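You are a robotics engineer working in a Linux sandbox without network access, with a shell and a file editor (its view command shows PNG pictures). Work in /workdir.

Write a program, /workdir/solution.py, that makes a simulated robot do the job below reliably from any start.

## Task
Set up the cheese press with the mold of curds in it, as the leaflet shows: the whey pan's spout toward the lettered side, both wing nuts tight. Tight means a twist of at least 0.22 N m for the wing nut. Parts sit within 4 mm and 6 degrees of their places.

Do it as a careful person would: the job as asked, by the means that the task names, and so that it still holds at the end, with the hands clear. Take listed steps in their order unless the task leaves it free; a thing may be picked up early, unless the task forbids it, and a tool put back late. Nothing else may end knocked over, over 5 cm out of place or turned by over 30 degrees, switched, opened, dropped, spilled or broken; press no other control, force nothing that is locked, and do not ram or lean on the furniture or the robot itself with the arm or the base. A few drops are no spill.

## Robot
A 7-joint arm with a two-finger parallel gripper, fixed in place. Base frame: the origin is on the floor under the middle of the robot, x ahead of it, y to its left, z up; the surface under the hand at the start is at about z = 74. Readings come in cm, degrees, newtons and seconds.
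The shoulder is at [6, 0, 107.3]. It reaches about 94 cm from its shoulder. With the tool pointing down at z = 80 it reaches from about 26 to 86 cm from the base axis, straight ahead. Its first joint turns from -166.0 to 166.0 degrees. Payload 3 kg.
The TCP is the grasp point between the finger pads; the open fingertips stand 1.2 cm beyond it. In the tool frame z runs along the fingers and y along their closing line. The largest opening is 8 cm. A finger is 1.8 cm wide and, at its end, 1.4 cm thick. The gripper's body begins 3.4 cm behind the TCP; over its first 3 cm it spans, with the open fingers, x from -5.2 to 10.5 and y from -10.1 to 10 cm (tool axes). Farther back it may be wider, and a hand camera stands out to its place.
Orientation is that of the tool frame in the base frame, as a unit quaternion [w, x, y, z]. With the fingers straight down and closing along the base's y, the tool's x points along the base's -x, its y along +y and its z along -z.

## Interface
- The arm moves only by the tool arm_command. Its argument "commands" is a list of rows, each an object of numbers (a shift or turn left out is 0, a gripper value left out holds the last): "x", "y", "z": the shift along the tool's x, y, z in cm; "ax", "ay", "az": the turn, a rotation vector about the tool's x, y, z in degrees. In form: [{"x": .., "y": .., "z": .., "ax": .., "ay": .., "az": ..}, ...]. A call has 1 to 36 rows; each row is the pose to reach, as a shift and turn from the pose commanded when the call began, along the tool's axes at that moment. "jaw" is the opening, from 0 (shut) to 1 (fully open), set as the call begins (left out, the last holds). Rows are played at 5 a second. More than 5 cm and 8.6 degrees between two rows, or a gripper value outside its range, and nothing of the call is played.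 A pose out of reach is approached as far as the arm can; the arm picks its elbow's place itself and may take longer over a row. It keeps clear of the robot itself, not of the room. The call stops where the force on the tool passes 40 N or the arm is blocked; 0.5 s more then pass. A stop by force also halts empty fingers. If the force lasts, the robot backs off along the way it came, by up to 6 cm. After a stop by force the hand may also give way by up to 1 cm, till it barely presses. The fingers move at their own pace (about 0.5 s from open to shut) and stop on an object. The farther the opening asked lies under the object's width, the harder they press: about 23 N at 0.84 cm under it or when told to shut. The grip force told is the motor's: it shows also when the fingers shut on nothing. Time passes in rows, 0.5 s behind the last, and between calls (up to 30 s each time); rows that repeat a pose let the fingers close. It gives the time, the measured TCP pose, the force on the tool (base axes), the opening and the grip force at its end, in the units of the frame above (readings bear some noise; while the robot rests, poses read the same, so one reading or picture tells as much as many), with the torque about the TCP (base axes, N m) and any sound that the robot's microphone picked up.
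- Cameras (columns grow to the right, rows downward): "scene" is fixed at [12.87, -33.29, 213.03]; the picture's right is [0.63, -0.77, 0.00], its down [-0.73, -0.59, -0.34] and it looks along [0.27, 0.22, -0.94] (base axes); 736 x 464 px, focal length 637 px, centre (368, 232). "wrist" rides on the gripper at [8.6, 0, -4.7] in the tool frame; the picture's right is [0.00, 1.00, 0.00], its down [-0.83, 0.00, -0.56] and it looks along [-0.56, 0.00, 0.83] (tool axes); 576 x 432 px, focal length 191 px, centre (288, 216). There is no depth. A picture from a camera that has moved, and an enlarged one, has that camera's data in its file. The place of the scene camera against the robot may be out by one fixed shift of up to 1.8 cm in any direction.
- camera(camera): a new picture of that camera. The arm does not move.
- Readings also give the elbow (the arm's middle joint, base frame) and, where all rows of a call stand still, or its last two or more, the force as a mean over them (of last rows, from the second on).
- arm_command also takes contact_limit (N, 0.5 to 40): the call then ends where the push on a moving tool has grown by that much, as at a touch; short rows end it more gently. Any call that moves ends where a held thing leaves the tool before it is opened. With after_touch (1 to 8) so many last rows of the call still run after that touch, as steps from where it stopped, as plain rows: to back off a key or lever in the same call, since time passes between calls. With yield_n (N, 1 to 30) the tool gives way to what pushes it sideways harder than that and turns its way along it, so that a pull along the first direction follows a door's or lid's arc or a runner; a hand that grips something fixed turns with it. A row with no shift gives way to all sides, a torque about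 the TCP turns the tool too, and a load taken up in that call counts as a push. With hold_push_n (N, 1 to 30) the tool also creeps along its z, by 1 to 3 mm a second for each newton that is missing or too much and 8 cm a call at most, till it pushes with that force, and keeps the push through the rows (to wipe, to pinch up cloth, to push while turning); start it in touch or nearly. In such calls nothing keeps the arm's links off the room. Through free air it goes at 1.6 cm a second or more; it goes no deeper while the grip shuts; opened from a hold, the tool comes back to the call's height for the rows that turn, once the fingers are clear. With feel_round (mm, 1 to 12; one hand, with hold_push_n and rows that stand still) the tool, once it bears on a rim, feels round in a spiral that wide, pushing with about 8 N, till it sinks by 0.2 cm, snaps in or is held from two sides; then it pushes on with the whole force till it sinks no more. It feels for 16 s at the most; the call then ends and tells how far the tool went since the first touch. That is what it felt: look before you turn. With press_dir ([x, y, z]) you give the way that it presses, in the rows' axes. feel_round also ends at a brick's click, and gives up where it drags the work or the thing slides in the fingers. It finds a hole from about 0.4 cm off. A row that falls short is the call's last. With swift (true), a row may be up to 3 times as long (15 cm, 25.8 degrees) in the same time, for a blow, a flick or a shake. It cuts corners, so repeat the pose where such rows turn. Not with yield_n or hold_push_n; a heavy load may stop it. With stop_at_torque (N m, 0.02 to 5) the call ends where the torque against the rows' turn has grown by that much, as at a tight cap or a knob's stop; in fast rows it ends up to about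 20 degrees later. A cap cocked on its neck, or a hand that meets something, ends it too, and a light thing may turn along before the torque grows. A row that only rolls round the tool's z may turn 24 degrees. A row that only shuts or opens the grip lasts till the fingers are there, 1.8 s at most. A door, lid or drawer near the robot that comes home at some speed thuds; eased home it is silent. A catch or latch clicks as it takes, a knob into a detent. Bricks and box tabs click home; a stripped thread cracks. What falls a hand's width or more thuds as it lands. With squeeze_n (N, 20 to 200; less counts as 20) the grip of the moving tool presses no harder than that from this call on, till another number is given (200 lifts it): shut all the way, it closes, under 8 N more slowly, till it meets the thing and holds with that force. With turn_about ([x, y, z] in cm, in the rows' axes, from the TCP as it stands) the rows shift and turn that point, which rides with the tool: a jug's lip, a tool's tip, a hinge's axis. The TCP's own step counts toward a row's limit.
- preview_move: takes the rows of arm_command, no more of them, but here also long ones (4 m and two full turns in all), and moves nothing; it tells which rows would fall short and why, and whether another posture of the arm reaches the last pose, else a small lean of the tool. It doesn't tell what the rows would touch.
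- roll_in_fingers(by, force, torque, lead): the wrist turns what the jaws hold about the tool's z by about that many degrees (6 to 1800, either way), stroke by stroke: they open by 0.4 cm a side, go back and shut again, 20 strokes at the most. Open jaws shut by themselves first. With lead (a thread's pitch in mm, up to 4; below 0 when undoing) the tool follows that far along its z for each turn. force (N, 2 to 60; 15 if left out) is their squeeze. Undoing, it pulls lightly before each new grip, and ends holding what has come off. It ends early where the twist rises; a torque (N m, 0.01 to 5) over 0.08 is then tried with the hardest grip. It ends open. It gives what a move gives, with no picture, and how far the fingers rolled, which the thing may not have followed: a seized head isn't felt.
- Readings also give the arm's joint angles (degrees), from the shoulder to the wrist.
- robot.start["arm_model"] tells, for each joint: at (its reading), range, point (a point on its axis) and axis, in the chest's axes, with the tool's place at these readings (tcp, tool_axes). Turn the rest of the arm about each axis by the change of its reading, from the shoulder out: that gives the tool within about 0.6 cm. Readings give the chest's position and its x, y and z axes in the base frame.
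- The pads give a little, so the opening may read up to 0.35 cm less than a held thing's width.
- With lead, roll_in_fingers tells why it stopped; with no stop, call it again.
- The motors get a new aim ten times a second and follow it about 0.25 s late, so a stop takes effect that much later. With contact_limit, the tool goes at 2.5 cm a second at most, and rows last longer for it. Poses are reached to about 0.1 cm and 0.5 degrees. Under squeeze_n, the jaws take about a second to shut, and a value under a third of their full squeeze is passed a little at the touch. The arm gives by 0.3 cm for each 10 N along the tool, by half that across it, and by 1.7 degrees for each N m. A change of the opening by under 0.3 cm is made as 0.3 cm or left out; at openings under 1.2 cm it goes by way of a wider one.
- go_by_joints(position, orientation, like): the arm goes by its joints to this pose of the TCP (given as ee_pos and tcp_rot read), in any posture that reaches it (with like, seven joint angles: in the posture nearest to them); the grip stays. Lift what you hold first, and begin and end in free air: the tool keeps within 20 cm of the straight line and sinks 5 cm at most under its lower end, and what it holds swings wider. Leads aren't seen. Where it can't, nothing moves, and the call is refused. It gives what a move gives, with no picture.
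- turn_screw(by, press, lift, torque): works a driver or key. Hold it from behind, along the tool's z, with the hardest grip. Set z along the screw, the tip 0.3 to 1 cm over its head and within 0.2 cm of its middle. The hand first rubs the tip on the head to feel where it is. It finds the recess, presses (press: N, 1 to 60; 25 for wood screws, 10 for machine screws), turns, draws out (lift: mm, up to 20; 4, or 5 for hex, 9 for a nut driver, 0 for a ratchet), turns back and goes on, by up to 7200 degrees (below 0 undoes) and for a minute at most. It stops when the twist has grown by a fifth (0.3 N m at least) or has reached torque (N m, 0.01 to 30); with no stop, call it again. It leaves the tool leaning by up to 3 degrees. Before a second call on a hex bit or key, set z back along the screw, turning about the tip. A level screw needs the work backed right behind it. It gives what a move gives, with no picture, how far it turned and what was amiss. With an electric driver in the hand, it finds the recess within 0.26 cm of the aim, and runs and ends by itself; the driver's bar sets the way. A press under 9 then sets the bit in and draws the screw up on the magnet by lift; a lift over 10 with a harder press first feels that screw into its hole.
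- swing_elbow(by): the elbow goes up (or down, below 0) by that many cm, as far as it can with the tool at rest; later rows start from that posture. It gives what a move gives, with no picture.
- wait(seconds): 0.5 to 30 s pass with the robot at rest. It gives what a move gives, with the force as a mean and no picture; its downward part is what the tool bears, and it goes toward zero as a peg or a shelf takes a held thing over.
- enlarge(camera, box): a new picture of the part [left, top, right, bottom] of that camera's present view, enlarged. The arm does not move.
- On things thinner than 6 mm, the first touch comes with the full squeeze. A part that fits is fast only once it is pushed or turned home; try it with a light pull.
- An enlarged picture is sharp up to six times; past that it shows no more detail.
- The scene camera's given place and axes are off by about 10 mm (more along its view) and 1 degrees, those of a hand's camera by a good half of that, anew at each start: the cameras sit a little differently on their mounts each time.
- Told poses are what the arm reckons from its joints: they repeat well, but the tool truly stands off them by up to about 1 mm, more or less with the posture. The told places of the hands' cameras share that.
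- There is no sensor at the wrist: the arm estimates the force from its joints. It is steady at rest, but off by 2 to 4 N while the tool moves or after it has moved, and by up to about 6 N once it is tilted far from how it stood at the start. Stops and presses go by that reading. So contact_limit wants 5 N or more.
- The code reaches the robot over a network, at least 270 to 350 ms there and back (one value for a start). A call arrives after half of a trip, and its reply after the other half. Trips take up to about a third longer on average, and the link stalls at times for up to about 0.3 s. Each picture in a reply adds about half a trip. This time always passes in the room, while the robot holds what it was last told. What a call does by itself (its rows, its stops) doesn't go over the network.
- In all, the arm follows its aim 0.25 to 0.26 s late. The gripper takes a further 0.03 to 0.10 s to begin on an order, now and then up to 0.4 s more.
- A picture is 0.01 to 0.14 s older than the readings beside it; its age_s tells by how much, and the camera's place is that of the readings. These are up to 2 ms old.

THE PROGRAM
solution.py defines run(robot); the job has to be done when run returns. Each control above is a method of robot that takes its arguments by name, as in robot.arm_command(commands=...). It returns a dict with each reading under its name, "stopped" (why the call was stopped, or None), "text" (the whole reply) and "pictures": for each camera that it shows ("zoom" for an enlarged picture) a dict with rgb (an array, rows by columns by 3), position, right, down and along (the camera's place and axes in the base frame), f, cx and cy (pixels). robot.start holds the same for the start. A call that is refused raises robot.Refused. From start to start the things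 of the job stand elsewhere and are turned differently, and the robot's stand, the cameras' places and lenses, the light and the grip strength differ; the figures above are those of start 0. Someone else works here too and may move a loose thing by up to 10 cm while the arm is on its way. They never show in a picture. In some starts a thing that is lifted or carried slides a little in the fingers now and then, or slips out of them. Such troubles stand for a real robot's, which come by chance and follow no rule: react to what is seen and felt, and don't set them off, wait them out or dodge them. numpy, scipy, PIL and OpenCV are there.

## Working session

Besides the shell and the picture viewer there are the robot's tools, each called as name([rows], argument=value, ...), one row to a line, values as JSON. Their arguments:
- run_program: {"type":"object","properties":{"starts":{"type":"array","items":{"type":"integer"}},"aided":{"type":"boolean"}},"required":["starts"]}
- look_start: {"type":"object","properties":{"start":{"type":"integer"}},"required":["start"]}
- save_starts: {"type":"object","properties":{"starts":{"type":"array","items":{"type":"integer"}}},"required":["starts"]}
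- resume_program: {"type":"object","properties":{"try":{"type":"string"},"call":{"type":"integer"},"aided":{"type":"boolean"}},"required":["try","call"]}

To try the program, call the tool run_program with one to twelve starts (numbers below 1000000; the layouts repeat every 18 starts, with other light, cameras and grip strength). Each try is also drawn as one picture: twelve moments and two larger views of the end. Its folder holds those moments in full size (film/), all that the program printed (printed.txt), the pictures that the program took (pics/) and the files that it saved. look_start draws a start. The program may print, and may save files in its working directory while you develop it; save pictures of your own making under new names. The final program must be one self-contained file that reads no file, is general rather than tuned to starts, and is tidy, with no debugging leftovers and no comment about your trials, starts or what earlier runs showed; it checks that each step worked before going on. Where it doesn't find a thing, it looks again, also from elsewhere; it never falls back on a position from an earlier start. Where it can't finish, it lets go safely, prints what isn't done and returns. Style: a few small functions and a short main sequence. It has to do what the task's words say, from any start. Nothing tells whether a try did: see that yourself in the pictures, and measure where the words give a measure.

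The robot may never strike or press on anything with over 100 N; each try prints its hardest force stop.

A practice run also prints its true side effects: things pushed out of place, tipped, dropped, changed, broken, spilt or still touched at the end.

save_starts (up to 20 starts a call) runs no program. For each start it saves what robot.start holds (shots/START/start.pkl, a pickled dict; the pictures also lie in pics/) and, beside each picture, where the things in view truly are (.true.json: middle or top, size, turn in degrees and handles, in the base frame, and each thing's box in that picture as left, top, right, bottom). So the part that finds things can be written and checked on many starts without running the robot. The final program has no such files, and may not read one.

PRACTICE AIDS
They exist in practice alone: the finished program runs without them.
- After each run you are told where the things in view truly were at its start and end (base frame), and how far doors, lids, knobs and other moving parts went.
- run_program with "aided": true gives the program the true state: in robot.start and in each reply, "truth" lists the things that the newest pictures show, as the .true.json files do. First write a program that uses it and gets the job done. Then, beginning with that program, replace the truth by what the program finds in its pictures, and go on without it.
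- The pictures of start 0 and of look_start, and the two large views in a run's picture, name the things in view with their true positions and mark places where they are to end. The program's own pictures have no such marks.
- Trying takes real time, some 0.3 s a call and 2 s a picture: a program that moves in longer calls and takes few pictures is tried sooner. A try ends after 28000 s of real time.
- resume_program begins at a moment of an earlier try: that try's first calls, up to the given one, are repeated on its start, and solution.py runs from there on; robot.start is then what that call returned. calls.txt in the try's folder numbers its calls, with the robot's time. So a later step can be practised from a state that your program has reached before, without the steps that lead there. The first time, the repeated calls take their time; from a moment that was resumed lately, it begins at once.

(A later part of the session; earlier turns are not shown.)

run_program(starts=[28,29,30,31,32,33,34,35], aided=true)

```text
start 28: the program ran to its end; ended at 956 s after 492 calls; force stops 0; side effects: none; picture: runs/022_start28/film.png
truly, at the start (base frame, cm): cheese press middle [59.4, 1.7, 85.5], turned -106.0 degrees; whey pan middle [53.6, 35.0, 75.0], turned 139.0 degrees; cheese mold middle [53.4, -30.8, 78.1], turned -32.0 degrees; follower disc middle [75.8, -41.7, 75.6], turned 156.0 degrees; pusher block middle [88.1, 28.1, 76.2], turned -16.0 degrees; pressure bar middle [71.1, 40.4, 74.9], turned 92.0 degrees; press spring middle [79.7, -28.9, 75.7], turned 111.0 degrees; press spring middle [77.2, -7.3, 75.7], turned 132.0 degrees; top bar middle [85.2, 7.7, 74.8], turned -124.0 degrees; wing nut middle [56.4, -48.6,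 75.2], turned 110.0 degrees; wing nut middle [51.8, -18.6, 75.2], turned 117.0 degrees
truly, at the end (base frame, cm): cheese press middle [59.7, 1.7, 85.5], turned -106.0 degrees; whey pan middle [57.9, 2.1, 78.4], turned -107.0 degrees; cheese mold middle [59.5, 1.7, 81.8], turned 28.0 degrees; follower disc middle [59.6, 1.6, 84.8], turned -146.0 degrees; pusher block middle [59.6, 1.5, 86.7], turned 148.0 degrees; pressure bar middle [59.4, 1.7, 89.8], turned -107.0 degrees; press spring middle [56.6, -7.3, 92.4], turned 108.0 degrees; press spring middle [62.0, 10.6, 92.4], turned 146.0 degrees; top bar middle [59.4, 1.8, 94.9], turned 74.0 degrees; wing nut middle [62.1, 10.8, 96.9], turned 143.0 degrees; wing nut middle [56.8, -7.4, 96.9], turned 142.0 degrees
Not done: a wing nut is not on its rod.

start 29: the program ran to its end; ended at 986 s after 545 calls; force stops 0; side effects: none; picture: runs/022_start29/film.png
truly, at the start (base frame, cm): cheese press middle [45.1, 50.7, 85.5], turned -144.0 degrees; whey pan middle [18.3, 58.5, 75.0], turned -101.0 degrees; cheese mold middle [52.6, 31.4, 78.1], turned -147.0 degrees; follower disc middle [60.8, 9.2, 75.6], turned -36.0 degrees; pusher block middle [8.8, 71.7, 76.2], turned 66.0 degrees; pressure bar middle [21.3, 78.8, 74.9], turned -48.0 degrees; press spring middle [66.6, 23.9, 75.7], turned 178.0 degrees; press spring middle [63.1, 42.5, 75.7], turned 119.0 degrees; top bar middle [34.4, 75.4, 74.8], turned -49.0 degrees; wing nut middle [33.5, 64.7, 75.2], turned 8.0 degrees; wing nut middle [68.4, 46.5, 75.2], turned 140.0 degrees
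truly, at the end (base frame, cm): cheese press middle [45.2, 50.7, 85.5], turned -144.0 degrees; whey pan middle [44.2, 52.3, 78.4], turned -144.0 degrees; cheese mold middle [45.1, 50.8, 81.8], turned -113.0 degrees; follower disc middle [45.1, 50.9, 84.8], turned 1.0 degrees; pusher block middle [45.1, 50.8, 86.7], turned 27.0 degrees; pressure bar middle [45.2, 50.8, 89.8], turned 36.0 degrees; top bar middle [45.2, 50.9, 94.9], turned 36.0 degrees; wing nut middle [52.7, 56.5, 96.9], turned 89.0 degrees; wing nut middle [37.4, 45.3, 96.9], turned 115.0 degrees
Again: the arm did not arrive (stopped in row 5: the held thing left the tool; the commanded pose is now the measured one).
Again: the arm did not arrive (stopped in row 3: the held thing left the tool; the commanded pose is now the measured one).
The press is set up and both wing nuts are tight.

start 30: the program ran to its end; ended at 417 s after 263 calls; force stops 6, the hardest at 106 N; side effects: none; picture: runs/022_start30/film.png
truly, at the start (base frame, cm): cheese press middle [34.8, 45.7, 85.5], turned -133.0 degrees; whey pan middle [13.4, 57.4, 75.0], turned -167.0 degrees; cheese mold middle [47.5, 23.9, 78.1], turned -86.0 degrees; follower disc middle [57.8, 6.8, 75.6], turned -37.0 degrees; pusher block middle [2.3, 71.3, 76.2], turned 71.0 degrees; pressure bar middle [23.1, 72.9, 74.9], turned -46.0 degrees; press spring middle [55.1, 32.9, 75.7], turned 77.0 degrees; press spring middle [46.6, 41.1, 75.7], turned -156.0 degrees; top bar middle [48.0, 65.5, 74.8], turned 135.0 degrees; wing nut middle [36.6, 29.8, 75.2], turned -123.0 degrees; wing nut middle [53.3, 45.0, 75.2], turned 155.0 degrees
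truly, at the end (base frame, cm): cheese press middle [34.8, 45.7, 85.5], turned -133.0 degrees; whey pan middle [33.4, 47.0, 78.4], turned -132.0 degrees; cheese mold middle [34.6, 46.4, 81.9], turned -55.0 degrees; follower disc middle [34.6, 46.5, 84.8], turned 29.0 degrees; pusher block middle [34.6, 46.7, 86.8], turned 29.0 degrees; pressure bar middle [44.2, 60.6, 74.9], turned 139.0 degrees; press spring middle [55.1, 32.9, 75.7], turned 77.0 degrees; press spring middle [46.6, 41.1, 75.7], turned -156.0 degrees; top bar middle [48.0, 65.5, 74.8], turned 135.0 degrees; wing nut middle [36.6, 29.8, 75.2], turned -123.0 degrees; wing nut middle [53.3, 45.0, 75.2], turned 155.0 degrees
Again: the follower disc is not where it was.
Again: the pressure bar is not where it was put.
Again: the arm did not arrive (stopped in row 6: the force on the tool passed its limit at 55 N (the readings are from after the stop); the commanded pose is now the measured one).
Again: the arm did not arrive (stopped in row 6: the force on the tool passed its limit at 70 N (the readings are from after the stop); the commanded pose is now the measured one).
Again: the arm did not arrive (stopped in row 7: the force on the tool passed its limit at 68 N (the readings are from after the stop); the commanded pose is now the measured one).
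Again: the arm did not arrive (stopped in row 7: the force on the tool passed its limit at 98 N (the readings are from after the stop); the commanded pose is now the measured one).
Again: the arm did not arrive (stopped in row 7: the force on the tool passed its limit at 95 N (the readings are from after the stop); the commanded pose is now the measured one).
Again: the arm did not arrive (stopped in row 7: the force on the tool passed its limit at 106 N (the readings are from after the stop); the commanded pose is now the measured one).
Not done: the pressure bar is not in its place.

start 31: the program ran to its end; ended at 407 s after 261 calls; force stops 6, the hardest at 78 N; side effects: none; picture: runs/022_start31/film.png
truly, at the start (base frame, cm): cheese press middle [47.2, 1.0, 85.5], turned -87.0 degrees; whey pan middle [42.0, 28.0, 75.0], turned -6.0 degrees; cheese mold middle [37.5, -23.9, 78.1], turned -121.0 degrees; follower disc middle [51.2, -43.2, 75.6], turned 68.0 degrees; pusher block middle [64.7, 24.7, 76.2], turned -112.0 degrees; pressure bar middle [55.6, 28.0, 74.9], turned -90.0 degrees; press spring middle [63.5, -2.4, 75.7], turned 110.0 degrees; press spring middle [61.6, -25.0, 75.7], turned -109.0 degrees; top bar middle [53.7, 49.7, 74.8], turned 7.0 degrees; wing nut middle [61.1, -20.0, 75.2], turned 11.0 degrees; wing nut middle [55.0, -29.0, 75.2], turned -85.0 degrees
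truly, at the end (base frame, cm): cheese press middle [47.2, 1.0, 85.5], turned -87.0 degrees; whey pan middle [45.3, 0.9, 78.4], turned -87.0 degrees; cheese mold middle [47.2, 1.2, 81.9], turned -43.0 degrees; follower disc middle [47.1, 1.1, 84.8], turned 145.0 degrees; pusher block middle [47.1, 1.1, 86.8], turned -125.0 degrees; pressure bar middle [35.9, 20.9, 74.9], turned -148.0 degrees; press spring middle [63.5, -2.4, 75.7], turned 110.0 degrees; press spring middle [61.6, -25.0, 75.7], turned -109.0 degrees; top bar middle [53.7, 49.7, 74.8], turned 7.0 degrees; wing nut middle [61.1, -20.0, 75.2], turned 11.0 degrees; wing nut middle [55.0, -29.0, 75.2], turned -85.0 degrees
Again: the pressure bar is not where it was put.
Again: the arm did not arrive (stopped in row 8: the force on the tool passed its limit at 78 N (the readings are from after the stop); the commanded pose is now the measured one).
Again: the arm did not arrive (stopped in row 8: the force on the tool passed its limit at 44 N (the readings are from after the stop); the commanded pose is now the measured one).
Again: the arm did not arrive (stopped in row 8: the force on the tool passed its limit at 40 N (the readings are from after the stop); the commanded pose is now the measured one).
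Again: the arm did not arrive (stopped in row 8: the force on the tool passed its limit at 44 N (the readings are from after the stop); the commanded pose is now the measured one).
Again: the arm did not arrive (stopped in row 8: the force on the tool passed its limit at 45 N (the readings are from after the stop); the commanded pose is now the measured one).
Again: the arm did not arrive (stopped in row 8: the force on the tool passed its limit at 41 N (the readings are from after the stop); the commanded pose is now the measured one).
Not done: the pressure bar is not in its place.

start 32: the program ran to its end; ended at 802 s after 509 calls; force stops 0; side effects: none; picture: runs/022_start32/film.png
truly, at the start (base frame, cm): cheese press middle [45.9, 6.1, 85.5], turned 174.0 degrees; whey pan middle [39.4, 26.6, 75.0], turned -86.0 degrees; cheese mold middle [43.7, -20.5, 78.1], turned -5.0 degrees; follower disc middle [57.9, -40.8, 75.6], turned 117.0 degrees; pusher block middle [34.7, 45.5, 76.2], turned 157.0 degrees; pressure bar middle [53.1, 34.5, 74.9], turned -81.0 degrees; press spring middle [45.6, -32.6, 75.7], turned -111.0 degrees; press spring middle [40.9, -9.7, 75.7], turned 162.0 degrees; top bar middle [67.5, 36.2, 74.8], turned -116.0 degrees; wing nut middle [56.4, -8.0, 75.2], turned -143.0 degrees; wing nut middle [54.5, -15.2, 75.2], turned -23.0 degrees; leaflet middle [71.8, -9.9, 87.3], turned -92.0 degrees
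truly, at the end (base frame, cm): cheese press middle [45.9, 6.1, 85.5], turned 174.0 degrees; whey pan middle [46.2, 8.0, 78.4], turned 174.0 degrees; cheese mold middle [46.0, 6.2, 81.9], turned 34.0 degrees; follower disc middle [46.0, 6.3, 84.8], turned 157.0 degrees; pusher block middle [46.0, 6.3, 86.8], turned 106.0 degrees; pressure bar middle [75.8, 21.0, 74.9], turned 146.0 degrees; press spring middle [45.6, -32.6, 75.7], turned -111.0 degrees; press spring middle [40.9, -9.7, 75.7], turned 162.0 degrees; top bar middle [67.5, 36.2, 74.8], turned -116.0 degrees; wing nut middle [56.4, -8.0, 75.2], turned -143.0 degrees; wing nut middle [54.5, -15.2, 75.2], turned -23.0 degrees
Again: the arm did not arrive (stopped in row 5: the held thing left the tool; the commanded pose is now the measured one).
Again: the arm did not arrive (stopped in row 6: the held thing left the tool; the commanded pose is now the measured one).
Again: the arm did not arrive (stopped in row 7: the held thing left the tool; the commanded pose is now the measured one).
Again: the pressure bar is not where it was put.
Again: the pressure bar is not to be seen.
Again: the pressure bar is not to be seen.
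Again: the pressure bar is not to be seen.
Again: the pressure bar is not to be seen.
Not done: the pressure bar is not in its place.

start 33: the program ran to its end; ended at 854 s after 576 calls; force stops 0; side effects: none; picture: runs/022_start33/film.png
truly, at the start (base frame, cm): cheese press middle [40.2, 34.8, 85.5], turned -47.0 degrees; whey pan middle [17.6, 48.9, 75.0], turned -119.0 degrees; cheese mold middle [51.2, 12.8, 78.1], turned 32.0 degrees; follower disc middle [77.9, 10.3, 75.6], turned -175.0 degrees; pusher block middle [28.6, 57.6, 76.2], turned -75.0 degrees; pressure bar middle [25.8, 76.1, 74.9], turned 52.0 degrees; press spring middle [57.0, 46.0, 75.7], turned -143.0 degrees; press spring middle [61.5, 20.2, 75.7], turned -64.0 degrees; top bar middle [44.6, 67.6, 74.8], turned 147.0 degrees; wing nut middle [63.3, 31.9, 75.2], turned -135.0 degrees; wing nut middle [70.0, 23.3, 75.2], turned 108.0 degrees
truly, at the end (base frame, cm): cheese press middle [40.2, 34.8, 85.5], turned -47.0 degrees; whey pan middle [38.9, 33.5, 78.4], turned -47.0 degrees; cheese mold middle [40.1, 34.7, 81.9], turned 91.0 degrees; follower disc middle [40.2, 34.7, 84.8], turned -118.0 degrees; pusher block middle [40.2, 34.7, 86.8], turned -93.0 degrees; pressure bar middle [25.0, 34.5, 74.9], turned -63.0 degrees; press spring middle [57.0, 46.0, 75.7], turned -143.0 degrees; press spring middle [61.5, 20.2, 75.7], turned -64.0 degrees; top bar middle [44.6, 67.6, 74.8], turned 147.0 degrees; wing nut middle [63.3, 31.9, 75.2], turned -135.0 degrees; wing nut middle [70.0, 23.3, 75.2], turned 108.0 degrees
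Again: the pressure bar is not where it was put.
Again: the pressure bar is not to be seen.
Again: the pressure bar is not to be seen.
Again: the pressure bar is not to be seen.
Again: the pressure bar is not to be seen.
Again: the pressure bar is not to be seen.
Again: the pressure bar is not to be seen.
Not done: the pressure bar is not in its place.

start 34: the program ran to its end; ended at 278 s after 164 calls; force stops 0; side effects: none; picture: runs/022_start34/film.png
truly, at the start (base frame, cm): cheese press middle [41.8, 34.3, 85.5], turned 25.0 degrees; whey pan middle [23.9, 48.7, 75.0], turned -68.0 degrees; cheese mold middle [54.3, 15.4, 78.1], turned -35.0 degrees; follower disc middle [68.3, 0.4, 75.6], turned -163.0 degrees; pusher block middle [13.3, 63.3, 76.2], turned 134.0 degrees; pressure bar middle [43.9, 75.8, 74.9], turned 140.0 degrees; press spring middle [62.4, 8.2, 75.7], turned -42.0 degrees; press spring middle [54.2, 49.8, 75.7], turned 137.0 degrees; top bar middle [40.7, 64.9, 74.8], turned -48.0 degrees; wing nut middle [65.9, 24.7, 75.2], turned 107.0 degrees; wing nut middle [70.3, 14.9, 75.2], turned 56.0 degrees
truly, at the end (base frame, cm): cheese press middle [41.8, 34.3, 85.5], turned 25.0 degrees; whey pan middle [42.6, 32.6, 78.4], turned 25.0 degrees; cheese mold middle [41.9, 34.1, 81.9], turned -10.0 degrees; follower disc middle [41.9, 34.2, 84.8], turned -108.0 degrees; pusher block middle [42.0, 34.1, 86.8], turned 99.0 degrees; pressure bar middle [43.9, 75.8, 74.9], turned 140.0 degrees; press spring middle [62.4, 8.2, 75.7], turned -42.0 degrees; press spring middle [54.2, 49.8, 75.7], turned 137.0 degrees; top bar middle [40.7, 64.9, 74.8], turned -48.0 degrees; wing nut middle [65.9, 24.7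, 75.2], turned 107.0 degrees; wing nut middle [70.3, 14.9, 75.2], turned 56.0 degrees
Again: the pressure bar cannot be reached.
Again: the pressure bar cannot be reached.
Again: the pressure bar cannot be reached.
Again: the pressure bar cannot be reached.
Again: the pressure bar cannot be reached.
Again: the pressure bar cannot be reached.
Again: the pressure bar cannot be reached.
Not done: the pressure bar is not in its place.

start 35: the program ran to its end; ended at 943 s after 517 calls; force stops 0; side effects: none; picture: runs/022_start35/film.png
truly, at the start (base frame, cm): cheese press middle [44.8, 3.9, 85.5], turned 92.0 degrees; whey pan middle [36.9, 28.8, 75.0], turned 76.0 degrees; cheese mold middle [57.8, -23.1, 78.1], turned 90.0 degrees; follower disc middle [52.7, -44.7, 75.6], turned -94.0 degrees; pusher block middle [47.7, 41.8, 76.2], turned 112.0 degrees; pressure bar middle [71.6, 15.8, 74.9], turned 11.0 degrees; press spring middle [66.8, -15.8, 75.7], turned 80.0 degrees; press spring middle [67.0, -30.3, 75.7], turned 41.0 degrees; top bar middle [60.3, 31.1, 74.8], turned -13.0 degrees; wing nut middle [38.5, -25.8, 75.2], turned 85.0 degrees; wing nut middle [39.7, -44.8, 75.2], turned -167.0 degrees
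truly, at the end (base frame, cm): cheese press middle [44.9, 3.8, 85.5], turned 91.0 degrees; whey pan middle [46.8, 3.9, 78.4], turned 92.0 degrees; cheese mold middle [45.1, 3.8, 81.8], turned 152.0 degrees; follower disc middle [45.3, 3.8, 84.8], turned -17.0 degrees; pusher block middle [45.2, 3.8, 86.7], turned 84.0 degrees; pressure bar middle [45.2, 3.8, 89.8], turned -89.0 degrees; press spring middle [45.4, -5.6, 92.4], turned 96.0 degrees; press spring middle [44.9, 13.3, 92.5], turned 72.0 degrees; top bar middle [45.2, 3.8, 94.9], turned 91.0 degrees; wing nut middle [44.9, 13.3, 97.0], turned -100.0 degrees; wing nut middle [45.3, -5.7, 96.9], turned -92.0 degrees; leaflet middle [84.1, -12.4, 87.3], turned -83.0 degrees
Again: the arm did not arrive (stopped in row 10: the held thing left the tool; the commanded pose is now the measured one).
The press is set up and both wing nuts are tight.
```

```bash
cd /workdir/runs; n=$(grep -n '> reach pressure bar' 022_start30/log.txt | head -1 | cut -d: -f1); sed -n "$n,+62p" 022_start30/log.txt | cut -c1-235
```

```text
> reach pressure bar g0 seat cost 0.2 sw 0
   #171 279s arm 4 [  0.01  -0.09 -10.25  -0.     0.     0.  ]  -> [ 34.63  45.88 103.75] F [ 1.2 -0.5  0.2] M [-0.12  0.1   0.03] w 7.8 0.2 -18  
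   #172 283s arm 16 [-21.33  16.97  -0.23   8.58  16.16 -56.86]  -> [ 22.96  70.6  103.58] F [ 1.8  0.4 -0.7] M [-0.12  0.01  0.25] w 7.8 0.1 [ 81  46   0  54 -14  92 -53]  
   #173 285s arm 2 [0. 0. 0. 0. 0. 0.] {'jaw': 0.78} -> [ 22.97  70.52 103.63] F [ 1.8 -0.2 -1. ] M [-0.05  0.13  0.21] w 6.2 0.1 -52  
 fit p78 pressure bar q 1.0 at [23.04 72.86 74.  ] tilt 0.0 moved [ 0.02 -0.02  0.    0.    0.    0.13] err [-0.06 -0.04  0.  ] 0.2 true tilt 0
   #175 288s arm 8 [-7.84 -1.82 20.55  0.27 -0.27 -0.04]  -> [23.52 72.47 81.57] F [ 0.3 -1.1 -1.3] M [0.02 0.07 0.31] w 6.2 0.1 [ 79  63   1  55 -16  73 -48]  
 fit p79 pressure bar q 0.98 at [23.03 72.84 74.  ] tilt 0.0 moved [-0.01  0.02  0.    0.    0.   -0.05] err [-0.07 -0.06  0.  ] 0.2 true tilt 0
   #177 290s arm 2 [-1.08  0.03  3.27 -0.01 -0.04  0.3 ]  -> [23.51 72.5  78.21] F [ 0.2 -0.7 -0.7] M [0.   0.   0.28] w 6.2 0.0 -47  
   #178 292s arm 5 [-0.77  0.    2.38 -0.    0.   -0.  ] {'contact_limit': 8} -> [23.48 72.51 75.66] F [ 1.1  0.1 -1. ] M [-0.23  0.07  0.16] w 6.2 0.1 -47  
   #179 293s arm 2 [0. 0. 0. 0. 0. 0.] {'jaw': 0.0} -> [23.47 72.49 75.63] F [ 1.  -0.5 -0.8] M [-0.16  0.1   0.15] w 4.15 36.4 -47  
   #180 294s arm 3 [ 0.93  0.   -2.85 -0.   -0.    0.  ]  -> [23.52 72.47 78.62] F [ 0.7 -1.8 -2.1] M [0.02 0.1  0.27] w 4.15 36.7 -47  
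 fit p80 pressure bar q 0.94 at [22.96 72.81 76.99] tilt 0.2 moved [-0.03  0.06  0.   -0.16 -0.1  -0.05] err [-0.14 -0.09 -0.01] 0.2 true tilt 0
 fit p80 pressure bar q 0.94 at [22.96 72.81 76.99] tilt 0.25 moved [-0.03  0.06 -0.15 -0.22 -0.09 -0.07] err [-0.14 -0.09 -0.01] 0.2 true tilt 0
> put pressure bar g0 seat cost 0.2 sw 0 
   #182 298s arm 10 [  9.07   1.7  -24.43  -0.    -0.    -0.  ]  -> [ 22.98  70.42 104.73] F [ 1.1  0.8 -3.4] M [-0.2   0.07  0.12] w 4.15 37.3 [ 80  45   1  54 -15  92 -52]  
   #183 303s arm 23 [ 24.61   9.31   8.   -26.89  -0.02  82.85]  -> [ 34.27  45.38 104.62] F [ 1.2 -0.5 -2.8] M [-0.07  0.21 -0.02] w 4.15 37.2 [ 69  10 -13 108   5  80   8]  
   #184 305s go_ 0   -> [ 34.27  45.47 104.7 ] F [ 0.8  0.4 -2.7] M [-0.25  0.11 -0.01] w 4.15 36.8 [ 57  10   0 107   3  81   9]  
 fit p81 pressure bar q 0.87 at [ 34.47  45.92 103.  ] tilt 0.1 moved [-0.04 -0.03  0.01  0.11  0.01 -0.08] err [-0.03  0.12  0.1 ] 0.2 true tilt 1
 fit p81 pressure bar q 0.88 at [ 34.47  45.92 102.99] tilt 0.07 moved [-0.05 -0.03  0.02  0.11  0.06 -0.07] err [-0.03  0.12  0.09] 0.2 true tilt 1
 fit p82 cheese press q 0.0 at [34.51 45.87 74.  ] tilt 0.0 moved [-0.  0.  0.  0.  0.  0.] err [-0.11 -0.    0.  ] -0.1 true tilt 0
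 fit p83 cheese press q 0.04 at [32.18 59.27 74.  ] tilt 0.0 moved [-0.26  0.76  0.    0.    0.   -2.85] err [-2.44 13.4   0.  ] -37.6 true tilt 0
   #188 309s arm 8 [ -9.18  11.08   1.61 -11.48  -0.02  35.97]  -> [ 31.81  59.03 100.33] F [ 0.4 -1.9 -1.5] M [ 0.06 -0.09 -0.08] w 4.15 36.7 [62 27  1 90 14 75 48]  
 fit p84 cheese press q 0.04 at [32.17 59.29 74.  ] tilt 0.0 moved [ 0.   -0.02  0.    0.    0.    0.22] err [-2.45 13.42  0.  ] -37.4 true tilt 0
 fit p85 cheese press q 0.06 at [45.82 64.48 74.  ] tilt 0.0 moved [-0.25  0.14  0.    0.    0.   -0.67] err [11.2  18.61  0.  ] -63.2 true tilt 0
 fit p86 pressure bar q 0.94 at [32.17 59.24 98.63] tilt 0.16 moved [ 0.    0.    0.01 -0.01 -0.21 -0.05] err [0.17 0.04 0.03] -0.3 true tilt 0
 fit p86 pressure bar q 0.94 at [32.17 59.24 98.63] tilt 0.14 moved [ 0.01  0.    0.01 -0.03 -0.23 -0.06] err [0.17 0.04 0.03] -0.3 true tilt 0
   #192 314s arm 10 [-13.91   3.13  -3.58  -8.18  -0.1   24.62]  -> [45.44 64.38 99.37] F [-0.3  0.  -1. ] M [-0.24 -0.01  0.05] w 4.15 36.7 [56 49 -2 56 19 82 67]  
   #193 319s arm 23 [-2.79 -0.02  8.56 -0.    0.   -0.  ] {'contact_limit': 7} -> [45.53 64.41 90.41] F [ 0.6 -0.7 -1.7] M [-0.17  0.22  0.13] w 4.15 37.2 [56 53 -2 61 19 72 64]  
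seat pressure bar -0.3
   #194 321s arm 2 [0. 0. 0. 0. 0. 0.] {'jaw': 0.78} -> [45.52 64.4  90.42] F [ 0.6 -0.8 -0.5] M [-0.16  0.21  0.13] w 6.15 0.0 64  ['heard: thud']
   #195 322s arm 4 [ 1.55  0.01 -4.75 -0.    0.    0.  ]  -> [45.48 64.39 95.39] F [ 0.3 -0.8 -0.8] M [-0.19  0.03 -0.12] w 6.15 0.0 66  
 fit p87 pressure bar q 0.13 at [46.03 64.03 89.  ] tilt 0.0 moved [-0.08 -0.08  0.    0.    0.    0.31] err [ 1.83  3.43 15.  ] 28.2 true tilt 0
!! 322.3 Again: the pressure bar is not where it was put. | truth [('cheese press', [34.8, 45.7, 85.5], 0), ('pressure bar', [44.2, 60.6, 74.9], 0), ('top bar', [48.0, 65.5, 74.8], 0)]
> recover
   #197 324s arm 2 [0. 0. 0. 0. 0. 0.] {'jaw': 0.78} -> [45.48 64.38 95.39] F [ 0.3 -0.8 -0.8] M [-0.19  0.03 -0.12] w 6.15 0.0 66  
   #198 326s arm 4 [ 2.57  0.05 -8.03 -0.    0.    0.  ]  -> [ 45.51  64.36 103.85] F [ 0.2  1.  -0.3] M [-0.26 -0.02 -0.1 ] w 6.15 0.0 69  
> seek  
   #199 331s arm 20 [  4.55  -9.23  -7.13  11.9  -14.89 -74.27]  -> [ 40.78  56.2  112.01] F [-0.6  0.4 -1.1] M [-0.16 -0.02 -0.01] w 6.15 0.1 [56 19  2 85 -1 76  1]  
 SURVEY 4
 FIND pressure bar NONE
   #207 340s arm 18 [ 34.02  19.87  -9.81   0.01  -0.27 -32.36]  -> [  6.03  37.8  121.92] F [ 0.9  0.  -1.1] M [-0.15  0.21  0.15] w 6.15 0.0 [ 73 -34  13 128   7  84  -8]  
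   #208 342s go_ 0   -> [  5.89  37.95 121.95] F [ 0.6 -0.3 -0.9] M [-0.1  -0.04  0.03] w 6.15 0.0 [ 87 -32   2 128   1  84  -1]  
 SURVEY 5
 FIND pressure bar NONE
   #216 351s arm 17 [ 21.41 -34.1   -0.07   0.16   0.12  64.13]  -> [ 40.09  16.72 122.09] F [-0.4  0.4  0.1] M [-0.19 -0.09  0.02] w 6.15 0.1 [ 56 -36 -22 128 -13  86  12]  
   #217 353s go_ 0   -> [ 40.15  16.79 121.95] F [ 0.8 -0.6 -0.4] M [ 0.05 -0.01  0.09] w 6.15 0.0 [ 27 -32   0 128   0  84   0]  
 SURVEY 6
 FIND pressure bar [38.73 40.86] 47 err 20.48
> reach pressure bar g0 seat cost 0.2 sw 0
   #225 362s arm 13 [ -9.05  21.86  18.2    3.28  17.91 -20.23]  -> [ 38.53  40.44 103.72] F [ 0.9 -1.   0. ] M [0.03 0.07 0.11] w 6.15 0.1 [ 38   8  14 112   0  79   5]  
   #226 364s go_ 0   -> [ 38.5   40.44 103.81] F [ 1.6  0.7 -0.7] M [-0.32  0.01  0.1 ] w 6.15 0.1 [ 49   7   2 112   1  79   4]  
   #227 365s arm 2 [0. 0. 0. 0. 0. 0.] {'jaw': 0.78} -> [ 38.5   40.44 103.8 ] F [ 1.5  0.7 -0.6] M [-0.31  0.    0.11] w 6.15 0.0 4  
 fit p109 pressure bar q 0.5 at [38.26 40.43 74.  ] tilt 0.0 moved [-0.08 -0.03  0.    0.    0.   -0.33] err [ -5.94 -20.17   0.  ] 88.1 true tilt 0
   #229 368s arm 8 [-6.18  0.08 21.28  0.04  0.11 -0.32]  -> [38.18 40.22 90.32] F [ 1.1 -1.1  5.6] M [0.23 0.1  0.1 ] w 6.15 0.1 [ 48  17   3 119   1  62   3] stopped in row 6: the force on the tool passed its limit at  
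!! 367.8 Again: the arm did not arrive (stopped in row 6: the force on the tool passed its limit at 55 N (the readings are from after the stop); the commanded pose is now the measured one). | truth []
> recover
   #230 369s arm 2 [0. 0. 0. 0. 0. 0.] {'jaw': 0.78} -> [38.17 40.23 90.32] F [ 1.  -1.3  6. ] M [0.25 0.12 0.09] w 6.15 0.0 3  
   #231 371s arm 5 [  4.3    0.08 -12.81  -0.     0.     0.  ]  -> [ 38.02  40.25 103.73] F [1.4 0.3 0.6] M [-0.09  0.14 -0.09] w 6.15 0.1 4  
> reach pressure bar g0 seat cost 0.2 sw 0
   #232 372s arm 2 [ 0.25 -0.02  0.12  0.27 -0.57  0.27]  -> [ 37.94  40.03 103.67] F [ 1.6  1.2 -0.8] M [-0.25  0.05  0.06] w 6.15 0.1 4  
   #233 373s arm 2 [0. 0. 0. 0. 0. 0.] {'jaw': 0.78} -> [ 37.94  40.04 103.65] F [ 1.6  1.2 -0.8] M [-0.24  0.04  0.05] w 6.15 0.0 4  
 fit p110 pressure bar q 0.51 at [38.27 40.46 74.  ] tilt 0.0 moved [-0.06  0.01  0.    0.    0.   -0.05] err [ -5.93 -20.14   0.  ] 88.0 true tilt 0
   #235 376s arm 8 [-6.88  0.01 20.89 -0.32 -0.11  0.19]  -> [38.   40.03 90.32] F [ 2.4 -0.9  6.3] M [ 0.    0.22 -0.01] w 6.15 0.1 [ 46  17   5 120   0  61   4] stopped in row 6: the force on the tool passed its limit at  
```

View /workdir/runs/022_start30/film.png

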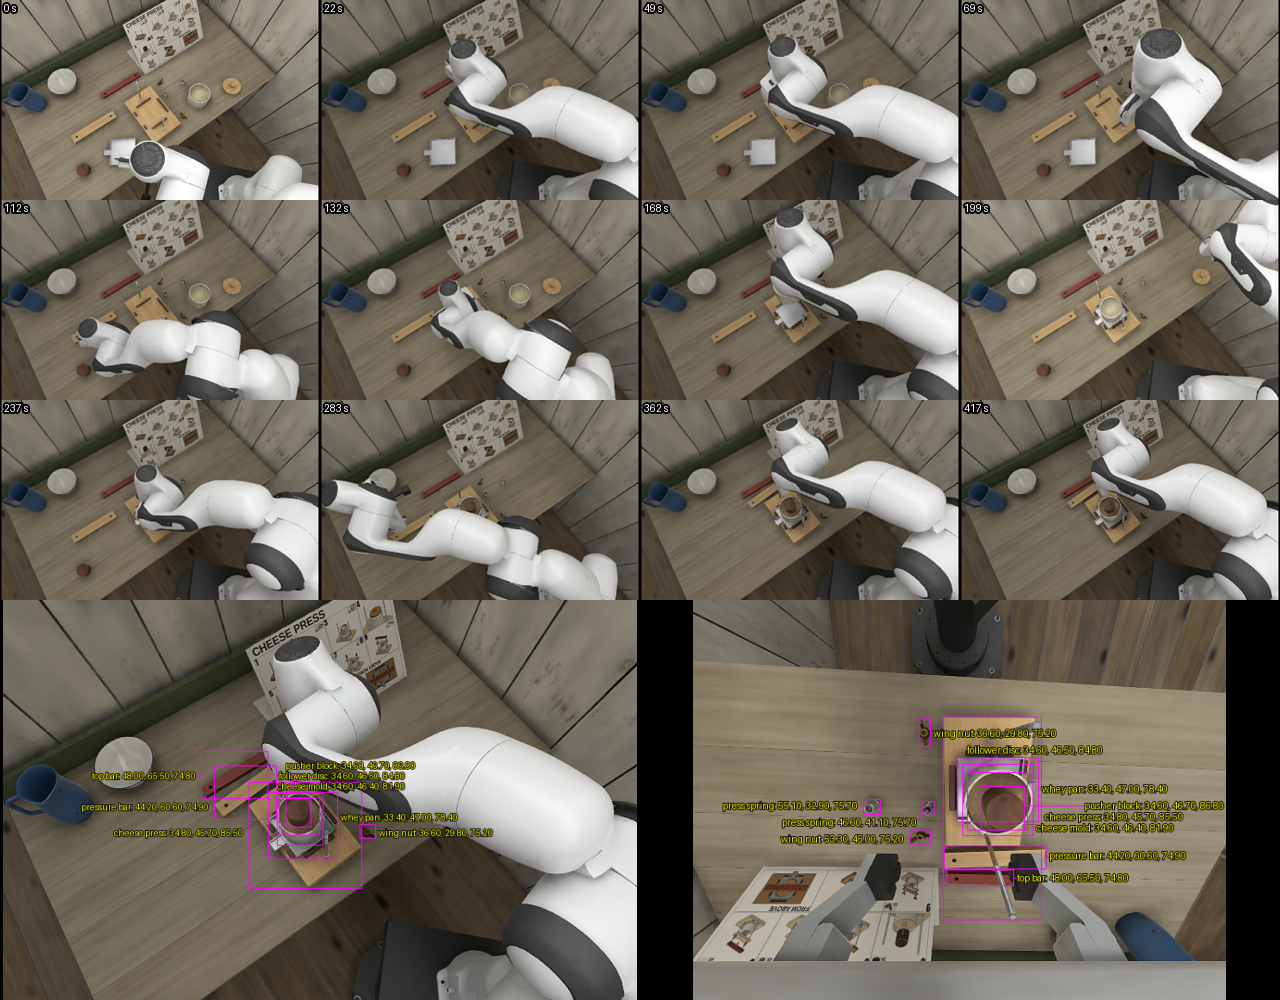

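```bash
cd /workdir/runs && for s in 29 32 35; do echo == $s; grep -B4 -A9 'left the tool; the commanded pose is now the measured one)\. |' 022_start$s/log.txt | grep 'left the\|^> reach\|^> put\|^> start\|FIND\|heard' | grep -v '^!!' | cut -c1-200; done; grep -h 'heard' 022_start*/log.txt | grep -o 'heard.*' | sort | uniq -c
```

```text
== 29
> put whey pan g24 seat cost 1.3 sw 0 
   #67 115s arm 10 [ -0.05  -0.14 -26.03   0.    -0.     0.  ]  -> [14.51 62.33 90.68] F [-0.5  0.4 -0.5] M [-0.21 -0.09  0.1 ] w 0.0 32.9 [ 78  25   4 109  -3  46   5] stopped in row 5: the held thin
 FIND whey pan [17.41 60.04] -97 err 0.23
> reach whey pan g24 seat cost 1.3 sw 0
   #113 183s arm 3 [ 0.  0. -3.  0.  0.  0.]  -> [55.99 27.9  84.66] F [ 0.1  0.  -0.3] M [-0.03 -0.03  0.03] w 0.0 33.2 -17 stopped in row 3: the held thing left the tool; the commande 
 FIND mold [52.31 31.23] 0 err 0.24
> reach mold g0 seat cost 0.0 sw 0
== 32
> put whey pan g24 seat cost 1.1 sw 0 
   #67 119s arm 10 [ -0.04  -0.01 -26.08   0.     0.     0.  ]  -> [34.8  29.52 88.69] F [ 0.6  0.5 -0.2] M [-0.07 -0.03 -0.01] w 0.0 24.7 [ 43  -2   3 154   0  28 -48] stopped in row 5: the held thin
 FIND whey pan [39.42 27.54] -84 err 0.18
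> reach whey pan g24 seat cost 1.1 sw 0
> put pressure bar g0 seat cost 0.1 sw 0 
   #189 319s arm 10 [  8.16  -0.08 -24.7    0.     0.     0.  ]  -> [53.17 34.03 92.95] F [ 0.2 -0.7  1.6] M [ 0.13 -0.18 -0.01] w 0.0 24.7 [ 39  20   1 112 -19  58 -48] stopped in row 6: the held thi
 FIND pressure bar [52.39 34.62] 102 err 0.24
> reach pressure bar g0 seat cost 0.1 sw 0
> put pressure bar g0 seat cost 0.1 sw 0 
   #211 353s arm 28 [ 24.19  12.84   7.9  -33.52  -0.15 103.15]  -> [ 52.48  29.12 104.51] F [ 0.4 -0.4  0.6] M [ 0.08 -0.03  0.  ] w 0.0 21.8 [ 34   7   2 112 -14  71 -44] stopped in row 7: the held 
 FIND pressure bar [53.23 31.56] 83 err 0.2
> reach pressure bar g0 seat cost 0.1 sw 0
== 35
> start_nut wing nut g0 seat cost 0.1 sw 0 
   #259 441s arm 10 [  0.08   0.05 -26.03  -0.    -0.     0.  ]  -> [ 38.49 -25.78 104.99] F [-0.1 -1.1  1.2] M [ 0.1   0.06 -0.06] w 0.0 23.9 [-37 -22  -1 144  -1  57 -33] stopped in row 10: the held
> reach wing nut g0 seat cost 0.2 sw 0
      6 heard: thud']
```

```bash
cd /workdir/runs && n=$(grep -n '> tighten' 022_start29/log.txt | head -1 | cut -d: -f1); sed -n "$n,\$p" 022_start29/log.txt | grep 'stop_at\|fit\|^>' | grep -v turn_nut | cut -c1-250; echo; tail -22 022_start28/log.txt | cut -c1-250; cat 022_start29/printed.txt | tail -3
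```

```text
> tighten
 fit p151 wing nut q 0.93 at [37.26 45.45 95.94] tilt 0.0 moved [ 0.   -0.01  0.01  0.    0.   -0.6 ] err [-0.14  0.15  0.04] -0.2 true tilt 0
   #438 756s arm 36 [  0.     0.     0.06   0.     0.   170.  ] {'stop_at_torque': 0.35} -> [37.18 45.23 97.83] F [-5.6 -5.2  1.1] M [-0.06 -0.09  0.25] w 4.64 43.2 [ 31   8  25 124  -4  49  17]  
 fit p152 wing nut q 0.82 at [52.49 56.61 95.98] tilt 0.0 moved [ 0.02  0.03  0.05  0.    0.   -0.2 ] err [-0.21  0.11 -0.02] -0.5 true tilt 0
 fit p153 wing nut q 0.94 at [52.57 56.73 96.  ] tilt 0.0 moved [-0.03 -0.02  0.01  0.    0.    0.02] err [-0.13  0.23 -0.  ] -0.5 true tilt 0
   #450 784s arm 36 [  0.     0.     0.06   0.     0.   170.  ] {'stop_at_torque': 0.35} -> [52.52 56.55 97.82] F [-5.6 -6.1  0.7] M [-0.13 -0.23  0.09] w 4.64 43.1 [ 60  39 -14  76   9  66   8]  
 fit p154 wing nut q 0.94 at [52.55 56.71 95.94] tilt 0.0 moved [ 0.   -0.02 -0.    0.    0.    0.27] err [-0.15  0.21  0.04] -0.2 true tilt 0
   #456 800s arm 36 [  0.     0.     0.06   0.     0.   170.  ] {'stop_at_torque': 0.35} -> [52.52 56.55 97.84] F [-3.1 -2.6 -0.6] M [-0.2  -0.21  0.09] w 4.64 43.0 [ 59  39 -12  76   8  66  -2]  
 fit p155 wing nut q 0.75 at [37.24 45.34 95.88] tilt 0.0 moved [-0.03  0.01 -0.01  0.    0.   -0.37] err [-0.16  0.04 -0.02] -0.5 true tilt 0
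 fit p156 wing nut q 0.88 at [37.27 45.46 95.89] tilt 0.0 moved [ 0.03 -0.    0.02  0.    0.   -1.65] err [-0.13  0.16 -0.01] 0.1 true tilt 0
   #467 824s arm 36 [  0.     0.     0.06   0.     0.   170.  ] {'stop_at_torque': 0.35} -> [37.2  45.23 97.74] F [-4.4 -6.2  0.8] M [ 0.03 -0.08  0.2 ] w 4.64 43.1 [ 59   7  -4 124   1  49   3]  
 fit p157 wing nut q 0.89 at [37.26 45.47 95.85] tilt 0.0 moved [ 0.02 -0.01  0.01  0.    0.   -0.25] err [-0.14  0.17  0.05] -0.2 true tilt 0
   #473 845s arm 36 [  0.     0.     0.06   0.     0.   170.  ] {'stop_at_torque': 0.35} -> [37.22 45.2  97.69] F [-2.5 -6.5  0.8] M [0.   0.35 0.14] w 4.64 43.0 [ 57   7  -2 124   0  49  -6]  
 fit p158 wing nut q 0.76 at [52.52 56.6  95.89] tilt 0.0 moved [-0.05  0.    0.02  0.    0.   -0.68] err [-0.18  0.1  -0.01] -0.9 true tilt 0
 fit p159 wing nut q 0.86 at [52.57 56.77 95.89] tilt 0.0 moved [-0.02  0.05  0.    0.    0.   -1.55] err [-0.13  0.27 -0.01] -0.2 true tilt 0
   #484 869s arm 36 [  0.     0.     0.06   0.     0.   170.  ] {'stop_at_torque': 0.35} -> [52.53 56.57 97.78] F [-3. -3.  0.] M [-0.14 -0.31  0.05] w 4.64 42.8 [ 56  38  -7  76   5  65 -11]  
 fit p160 wing nut q 0.85 at [52.41 56.63 95.8 ] tilt 0.0 moved [ 0.03  0.1  -0.04  0.    0.    2.06] err [-0.29  0.13 -0.  ] 0.6 true tilt 0
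   #490 878s arm 8 [ 0.    0.    0.01  0.    0.   30.  ] {'stop_at_torque': 0.35} -> [52.46 56.55 97.76] F [ 0.4 -0.7 -1.3] M [0.07 0.05 0.2 ] w 4.64 43.3 [ 61  39 -14  76  10  66  17]  
 fit p161 wing nut q 0.8 at [37.25 45.3  95.8 ] tilt 0.0 moved [-0.02  0.04  0.01  0.    0.    0.31] err [-0.15 -0.   -0.  ] 0.1 true tilt 0
 fit p162 wing nut q 0.88 at [37.1  45.37 95.72] tilt 0.0 moved [ 0.03  0.09 -0.07  0.    0.    1.95] err [-0.3   0.07 -0.08] -0.2 true tilt 0
   #501 898s arm 8 [ 0.    0.    0.01  0.    0.   30.  ] {'stop_at_torque': 0.35} -> [37.15 45.25 97.69] F [ 0.2 -0.4 -0.8] M [ 0.04 -0.12  0.08] w 4.64 42.9 [ 63   7  -8 125   2  49  23]  
 fit p163 wing nut q 0.94 at [37.25 45.43 95.74] tilt 0.0 moved [0.02 0.06 0.02 0.   0.   0.01] err [-0.15  0.13 -0.06] -0.2 true tilt 0
   #507 911s arm 36 [  0.     0.     0.06   0.     0.   170.  ] {'stop_at_torque': 0.35} -> [37.33 45.28 97.63] F [-0.1 -0.9 -0.1] M [ 0.01 -0.12  0.11] w 4.64 42.9 [ 51   7   4 125  -1  48 -88] stopped in row 14: the torque grew by the amount asked;
 fit p164 wing nut q 0.78 at [52.49 56.66 95.77] tilt 0.0 moved [ 0.01 -0.01 -0.01  0.    0.   -0.46] err [-0.21  0.16 -0.03] 0.2 true tilt 0
 fit p165 wing nut q 0.91 at [52.56 56.72 95.81] tilt 0.0 moved [-0.02  0.09  0.04  0.    0.   -0.11] err [-0.14  0.22  0.01] 0.0 true tilt 0
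   #518 936s arm 36 [  0.     0.     0.06   0.     0.   170.  ] {'stop_at_torque': 0.35} -> [52.48 56.49 97.62] F [-5.3 -6.5  0. ] M [0.11 0.1  0.23] w 4.64 42.5 [ 60  39 -13  76   9  66   8]  
 fit p166 wing nut q 0.94 at [52.58 56.73 95.73] tilt 0.0 moved [-0.01  0.08 -0.02  0.    0.    0.14] err [-0.12  0.23 -0.07] 0.2 true tilt 0
   #524 948s arm 36 [  0.     0.     0.06   0.     0.   170.  ] {'stop_at_torque': 0.35} -> [52.52 56.58 97.7 ] F [-2.4 -4.5  1.5] M [0.31 0.13 0.12] w 4.61 42.7 [  44   39    9   76   -6   66 -120] stopped in row 11: the torque grew by the amount as
 fit p167 wing nut q 0.9 at [37.23 45.34 95.75] tilt 0.0 moved [0.03 0.01 0.06 0.   0.   0.33] err [-0.17  0.04  0.05] 0.6 true tilt 0
 fit p168 wing nut q 0.88 at [37.26 45.35 95.71] tilt 0.0 moved [-0.02 -0.08 -0.04  0.    0.    2.08] err [-0.14  0.05  0.01] 0.4 true tilt 0
   #536 971s arm 24 [  0.     0.     0.04   0.     0.   110.  ] {'stop_at_torque': 0.35} -> [37.21 45.24 97.65] F [-0.4  0.  -0.4] M [ 0.02 -0.11  0.15] w 4.64 43.2 [ 48   7   7 125  -2  49   6] stopped in row 20: the torque grew by the amount asked;
 fit p169 wing nut q 0.91 at [37.25 45.5  95.71] tilt 0.0 moved [ 0.02 -0.03  0.    0.    0.    0.55] err [-0.15  0.2   0.01] 0.1 true tilt 0
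   #542 982s arm 36 [  0.     0.     0.06   0.     0.   170.  ] {'stop_at_torque': 0.35} -> [37.38 45.37 97.65] F [-0.9 -0.7 -0.9] M [-0.21 -0.15  0.03] w 4.64 43.4 [  36    8   20  124   -3   49 -147] stopped in row 7: the torque grew by the amount 
> recover

   #475 921s arm 1 [ 0.03 -0.02 -0.01 -0.08  0.1  -0.36]  -> [56.82 -7.45 97.68] F [-1.6 -0.9 -0.6] M [ 0.1  -0.08  0.11] w 6.76 0.0 -155  
   #476 923s arm 2 [0. 0. 0. 0. 0. 0.] {'jaw': 0.0} -> [56.84 -7.43 97.69] F [-1.5 -0.7 -0.8] M [ 0.06 -0.11  0.1 ] w 4.67 23.5 -156  
   #477 932s arm 36 [  0.     0.     0.06   0.     0.   170.  ] {'stop_at_torque': 0.35} -> [56.86 -7.44 97.79] F [-1.9 -1.4  1.6] M [ 0.26 -0.29 -0.03] w 1.63 23.6 [  1   1  -9 132   0  47  -1] stopped in row 31: the held thing left the tool; the co
   #478 934s arm 2 [0. 0. 0. 0. 0. 0.] {'jaw': 0.85} -> [56.85 -7.43 97.81] F [-2.2 -1.8 -1.2] M [ 0.28 -0.25  0.12] w 6.75 0.0 -1  
> turn_nut  
   #479 935s arm 3 [-0.02 -0.01 -5.92 -0.   -0.    0.  ]  -> [ 56.86  -7.42 103.76] F [-0.4 -2.1 -1.2] M [ 0.3  -0.09  0.07] w 6.75 0.1 0  
   #480 940s arm 23 [  -2.72   18.79   -0.01   -0.29    0.07 -108.23]  -> [ 61.93  10.88 103.67] F [-1.5 -2.9 -1. ] M [ 0.34 -0.24  0.1 ] w 6.75 0.1 [  9   6   2 117   0  58 -90]  
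   #481 942s arm 2 [0. 0. 0. 0. 0. 0.] {'jaw': 0.85} -> [ 61.94  10.85 103.68] F [-1.5 -2.9 -0.8] M [ 0.32 -0.24  0.08] w 6.75 0.1 -90  
 fit p147 wing nut q 0.4 at [62.09 10.6  95.86] tilt 0.0 moved [ 0.01 -0.03 -0.08  0.    0.    0.03] err [-0.01 -0.2   0.16] -83.2 true tilt 0
   #483 944s arm 5 [ 0.19 -0.2   5.9   0.    0.   -0.  ]  -> [62.18 10.74 97.74] F [-1.4 -1.2 -0.7] M [ 0.2  -0.14  0.08] w 6.75 0.1 -90  
   #484 946s arm 3 [  0.     0.     0.     0.     0.   -48.79]  -> [62.18 10.7  97.82] F [-1.1 -0.9 -0.2] M [ 0.21 -0.19 -0.04] w 6.75 0.0 -138  
 fit p148 wing nut q 0.43 at [62.16 10.62 95.79] tilt 0.0 moved [-0.1   0.11 -0.07  0.    0.   -2.45] err [ 0.06 -0.18  0.09] 69.3 true tilt 0
   #486 948s arm 6 [ 0.08 -0.06  0.06  0.13 -0.16 27.27]  -> [62.29 10.75 97.73] F [ 0.1 -1.4 -1.3] M [ 0.17 -0.06  0.09] w 6.75 0.0 -111  
   #487 950s arm 2 [0. 0. 0. 0. 0. 0.] {'jaw': 0.0} -> [62.26 10.7  97.76] F [-1.5 -1.9 -0.7] M [ 0.15 -0.07  0.03] w 1.61 24.2 -111  
   #488 951s arm 2 [0. 0. 0. 0. 0. 0.] {'jaw': 0.85} -> [62.25 10.71 97.76] F [ 0.  -1.1 -2.1] M [ 0.17 -0.1   0.09] w 6.8 0.0 -111  
> turn_nut  
   #489 952s arm 1 [ 0.  0.  0.  0.  0. -0.]  -> [62.25 10.71 97.77] F [-0.1 -1.  -2.2] M [ 0.17 -0.08  0.09] w 6.8 0.0 -111  
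 fit p149 wing nut q 0.34 at [62.08 10.67 95.74] tilt 0.0 moved [ 0.08  0.07 -0.05  0.    0.   -0.75] err [-0.02 -0.13  0.04] 82.2 true tilt 0
!! 952.4 Not done: a wing nut is not on its rod. | truth [('wing nut', [62.1, 10.8, 96.9], 0), ('wing nut', [56.8, -7.4, 96.9], 0)]
> recover
   #491 954s arm 2 [0. 0. 0. 0. 0. 0.] {'jaw': 0.85} -> [62.25 10.71 97.77] F [ 0.  -1.  -2.1] M [ 0.16 -0.1   0.09] w 6.8 0.0 -111  
   #492 956s arm 3 [ 0.    0.01 -5.93 -0.   -0.    0.  ]  -> [ 62.19  10.68 103.65] F [-1.4 -1.4 -0.4] M [ 0.25 -0.24  0.04] w 6.8 0.1 -111  
Again: the arm did not arrive (stopped in row 5: the held thing left the tool; the commanded pose is now the measured one).
Again: the arm did not arrive (stopped in row 3: the held thing left the tool; the commanded pose is now the measured one).
The press is set up and both wing nuts are tight.
```

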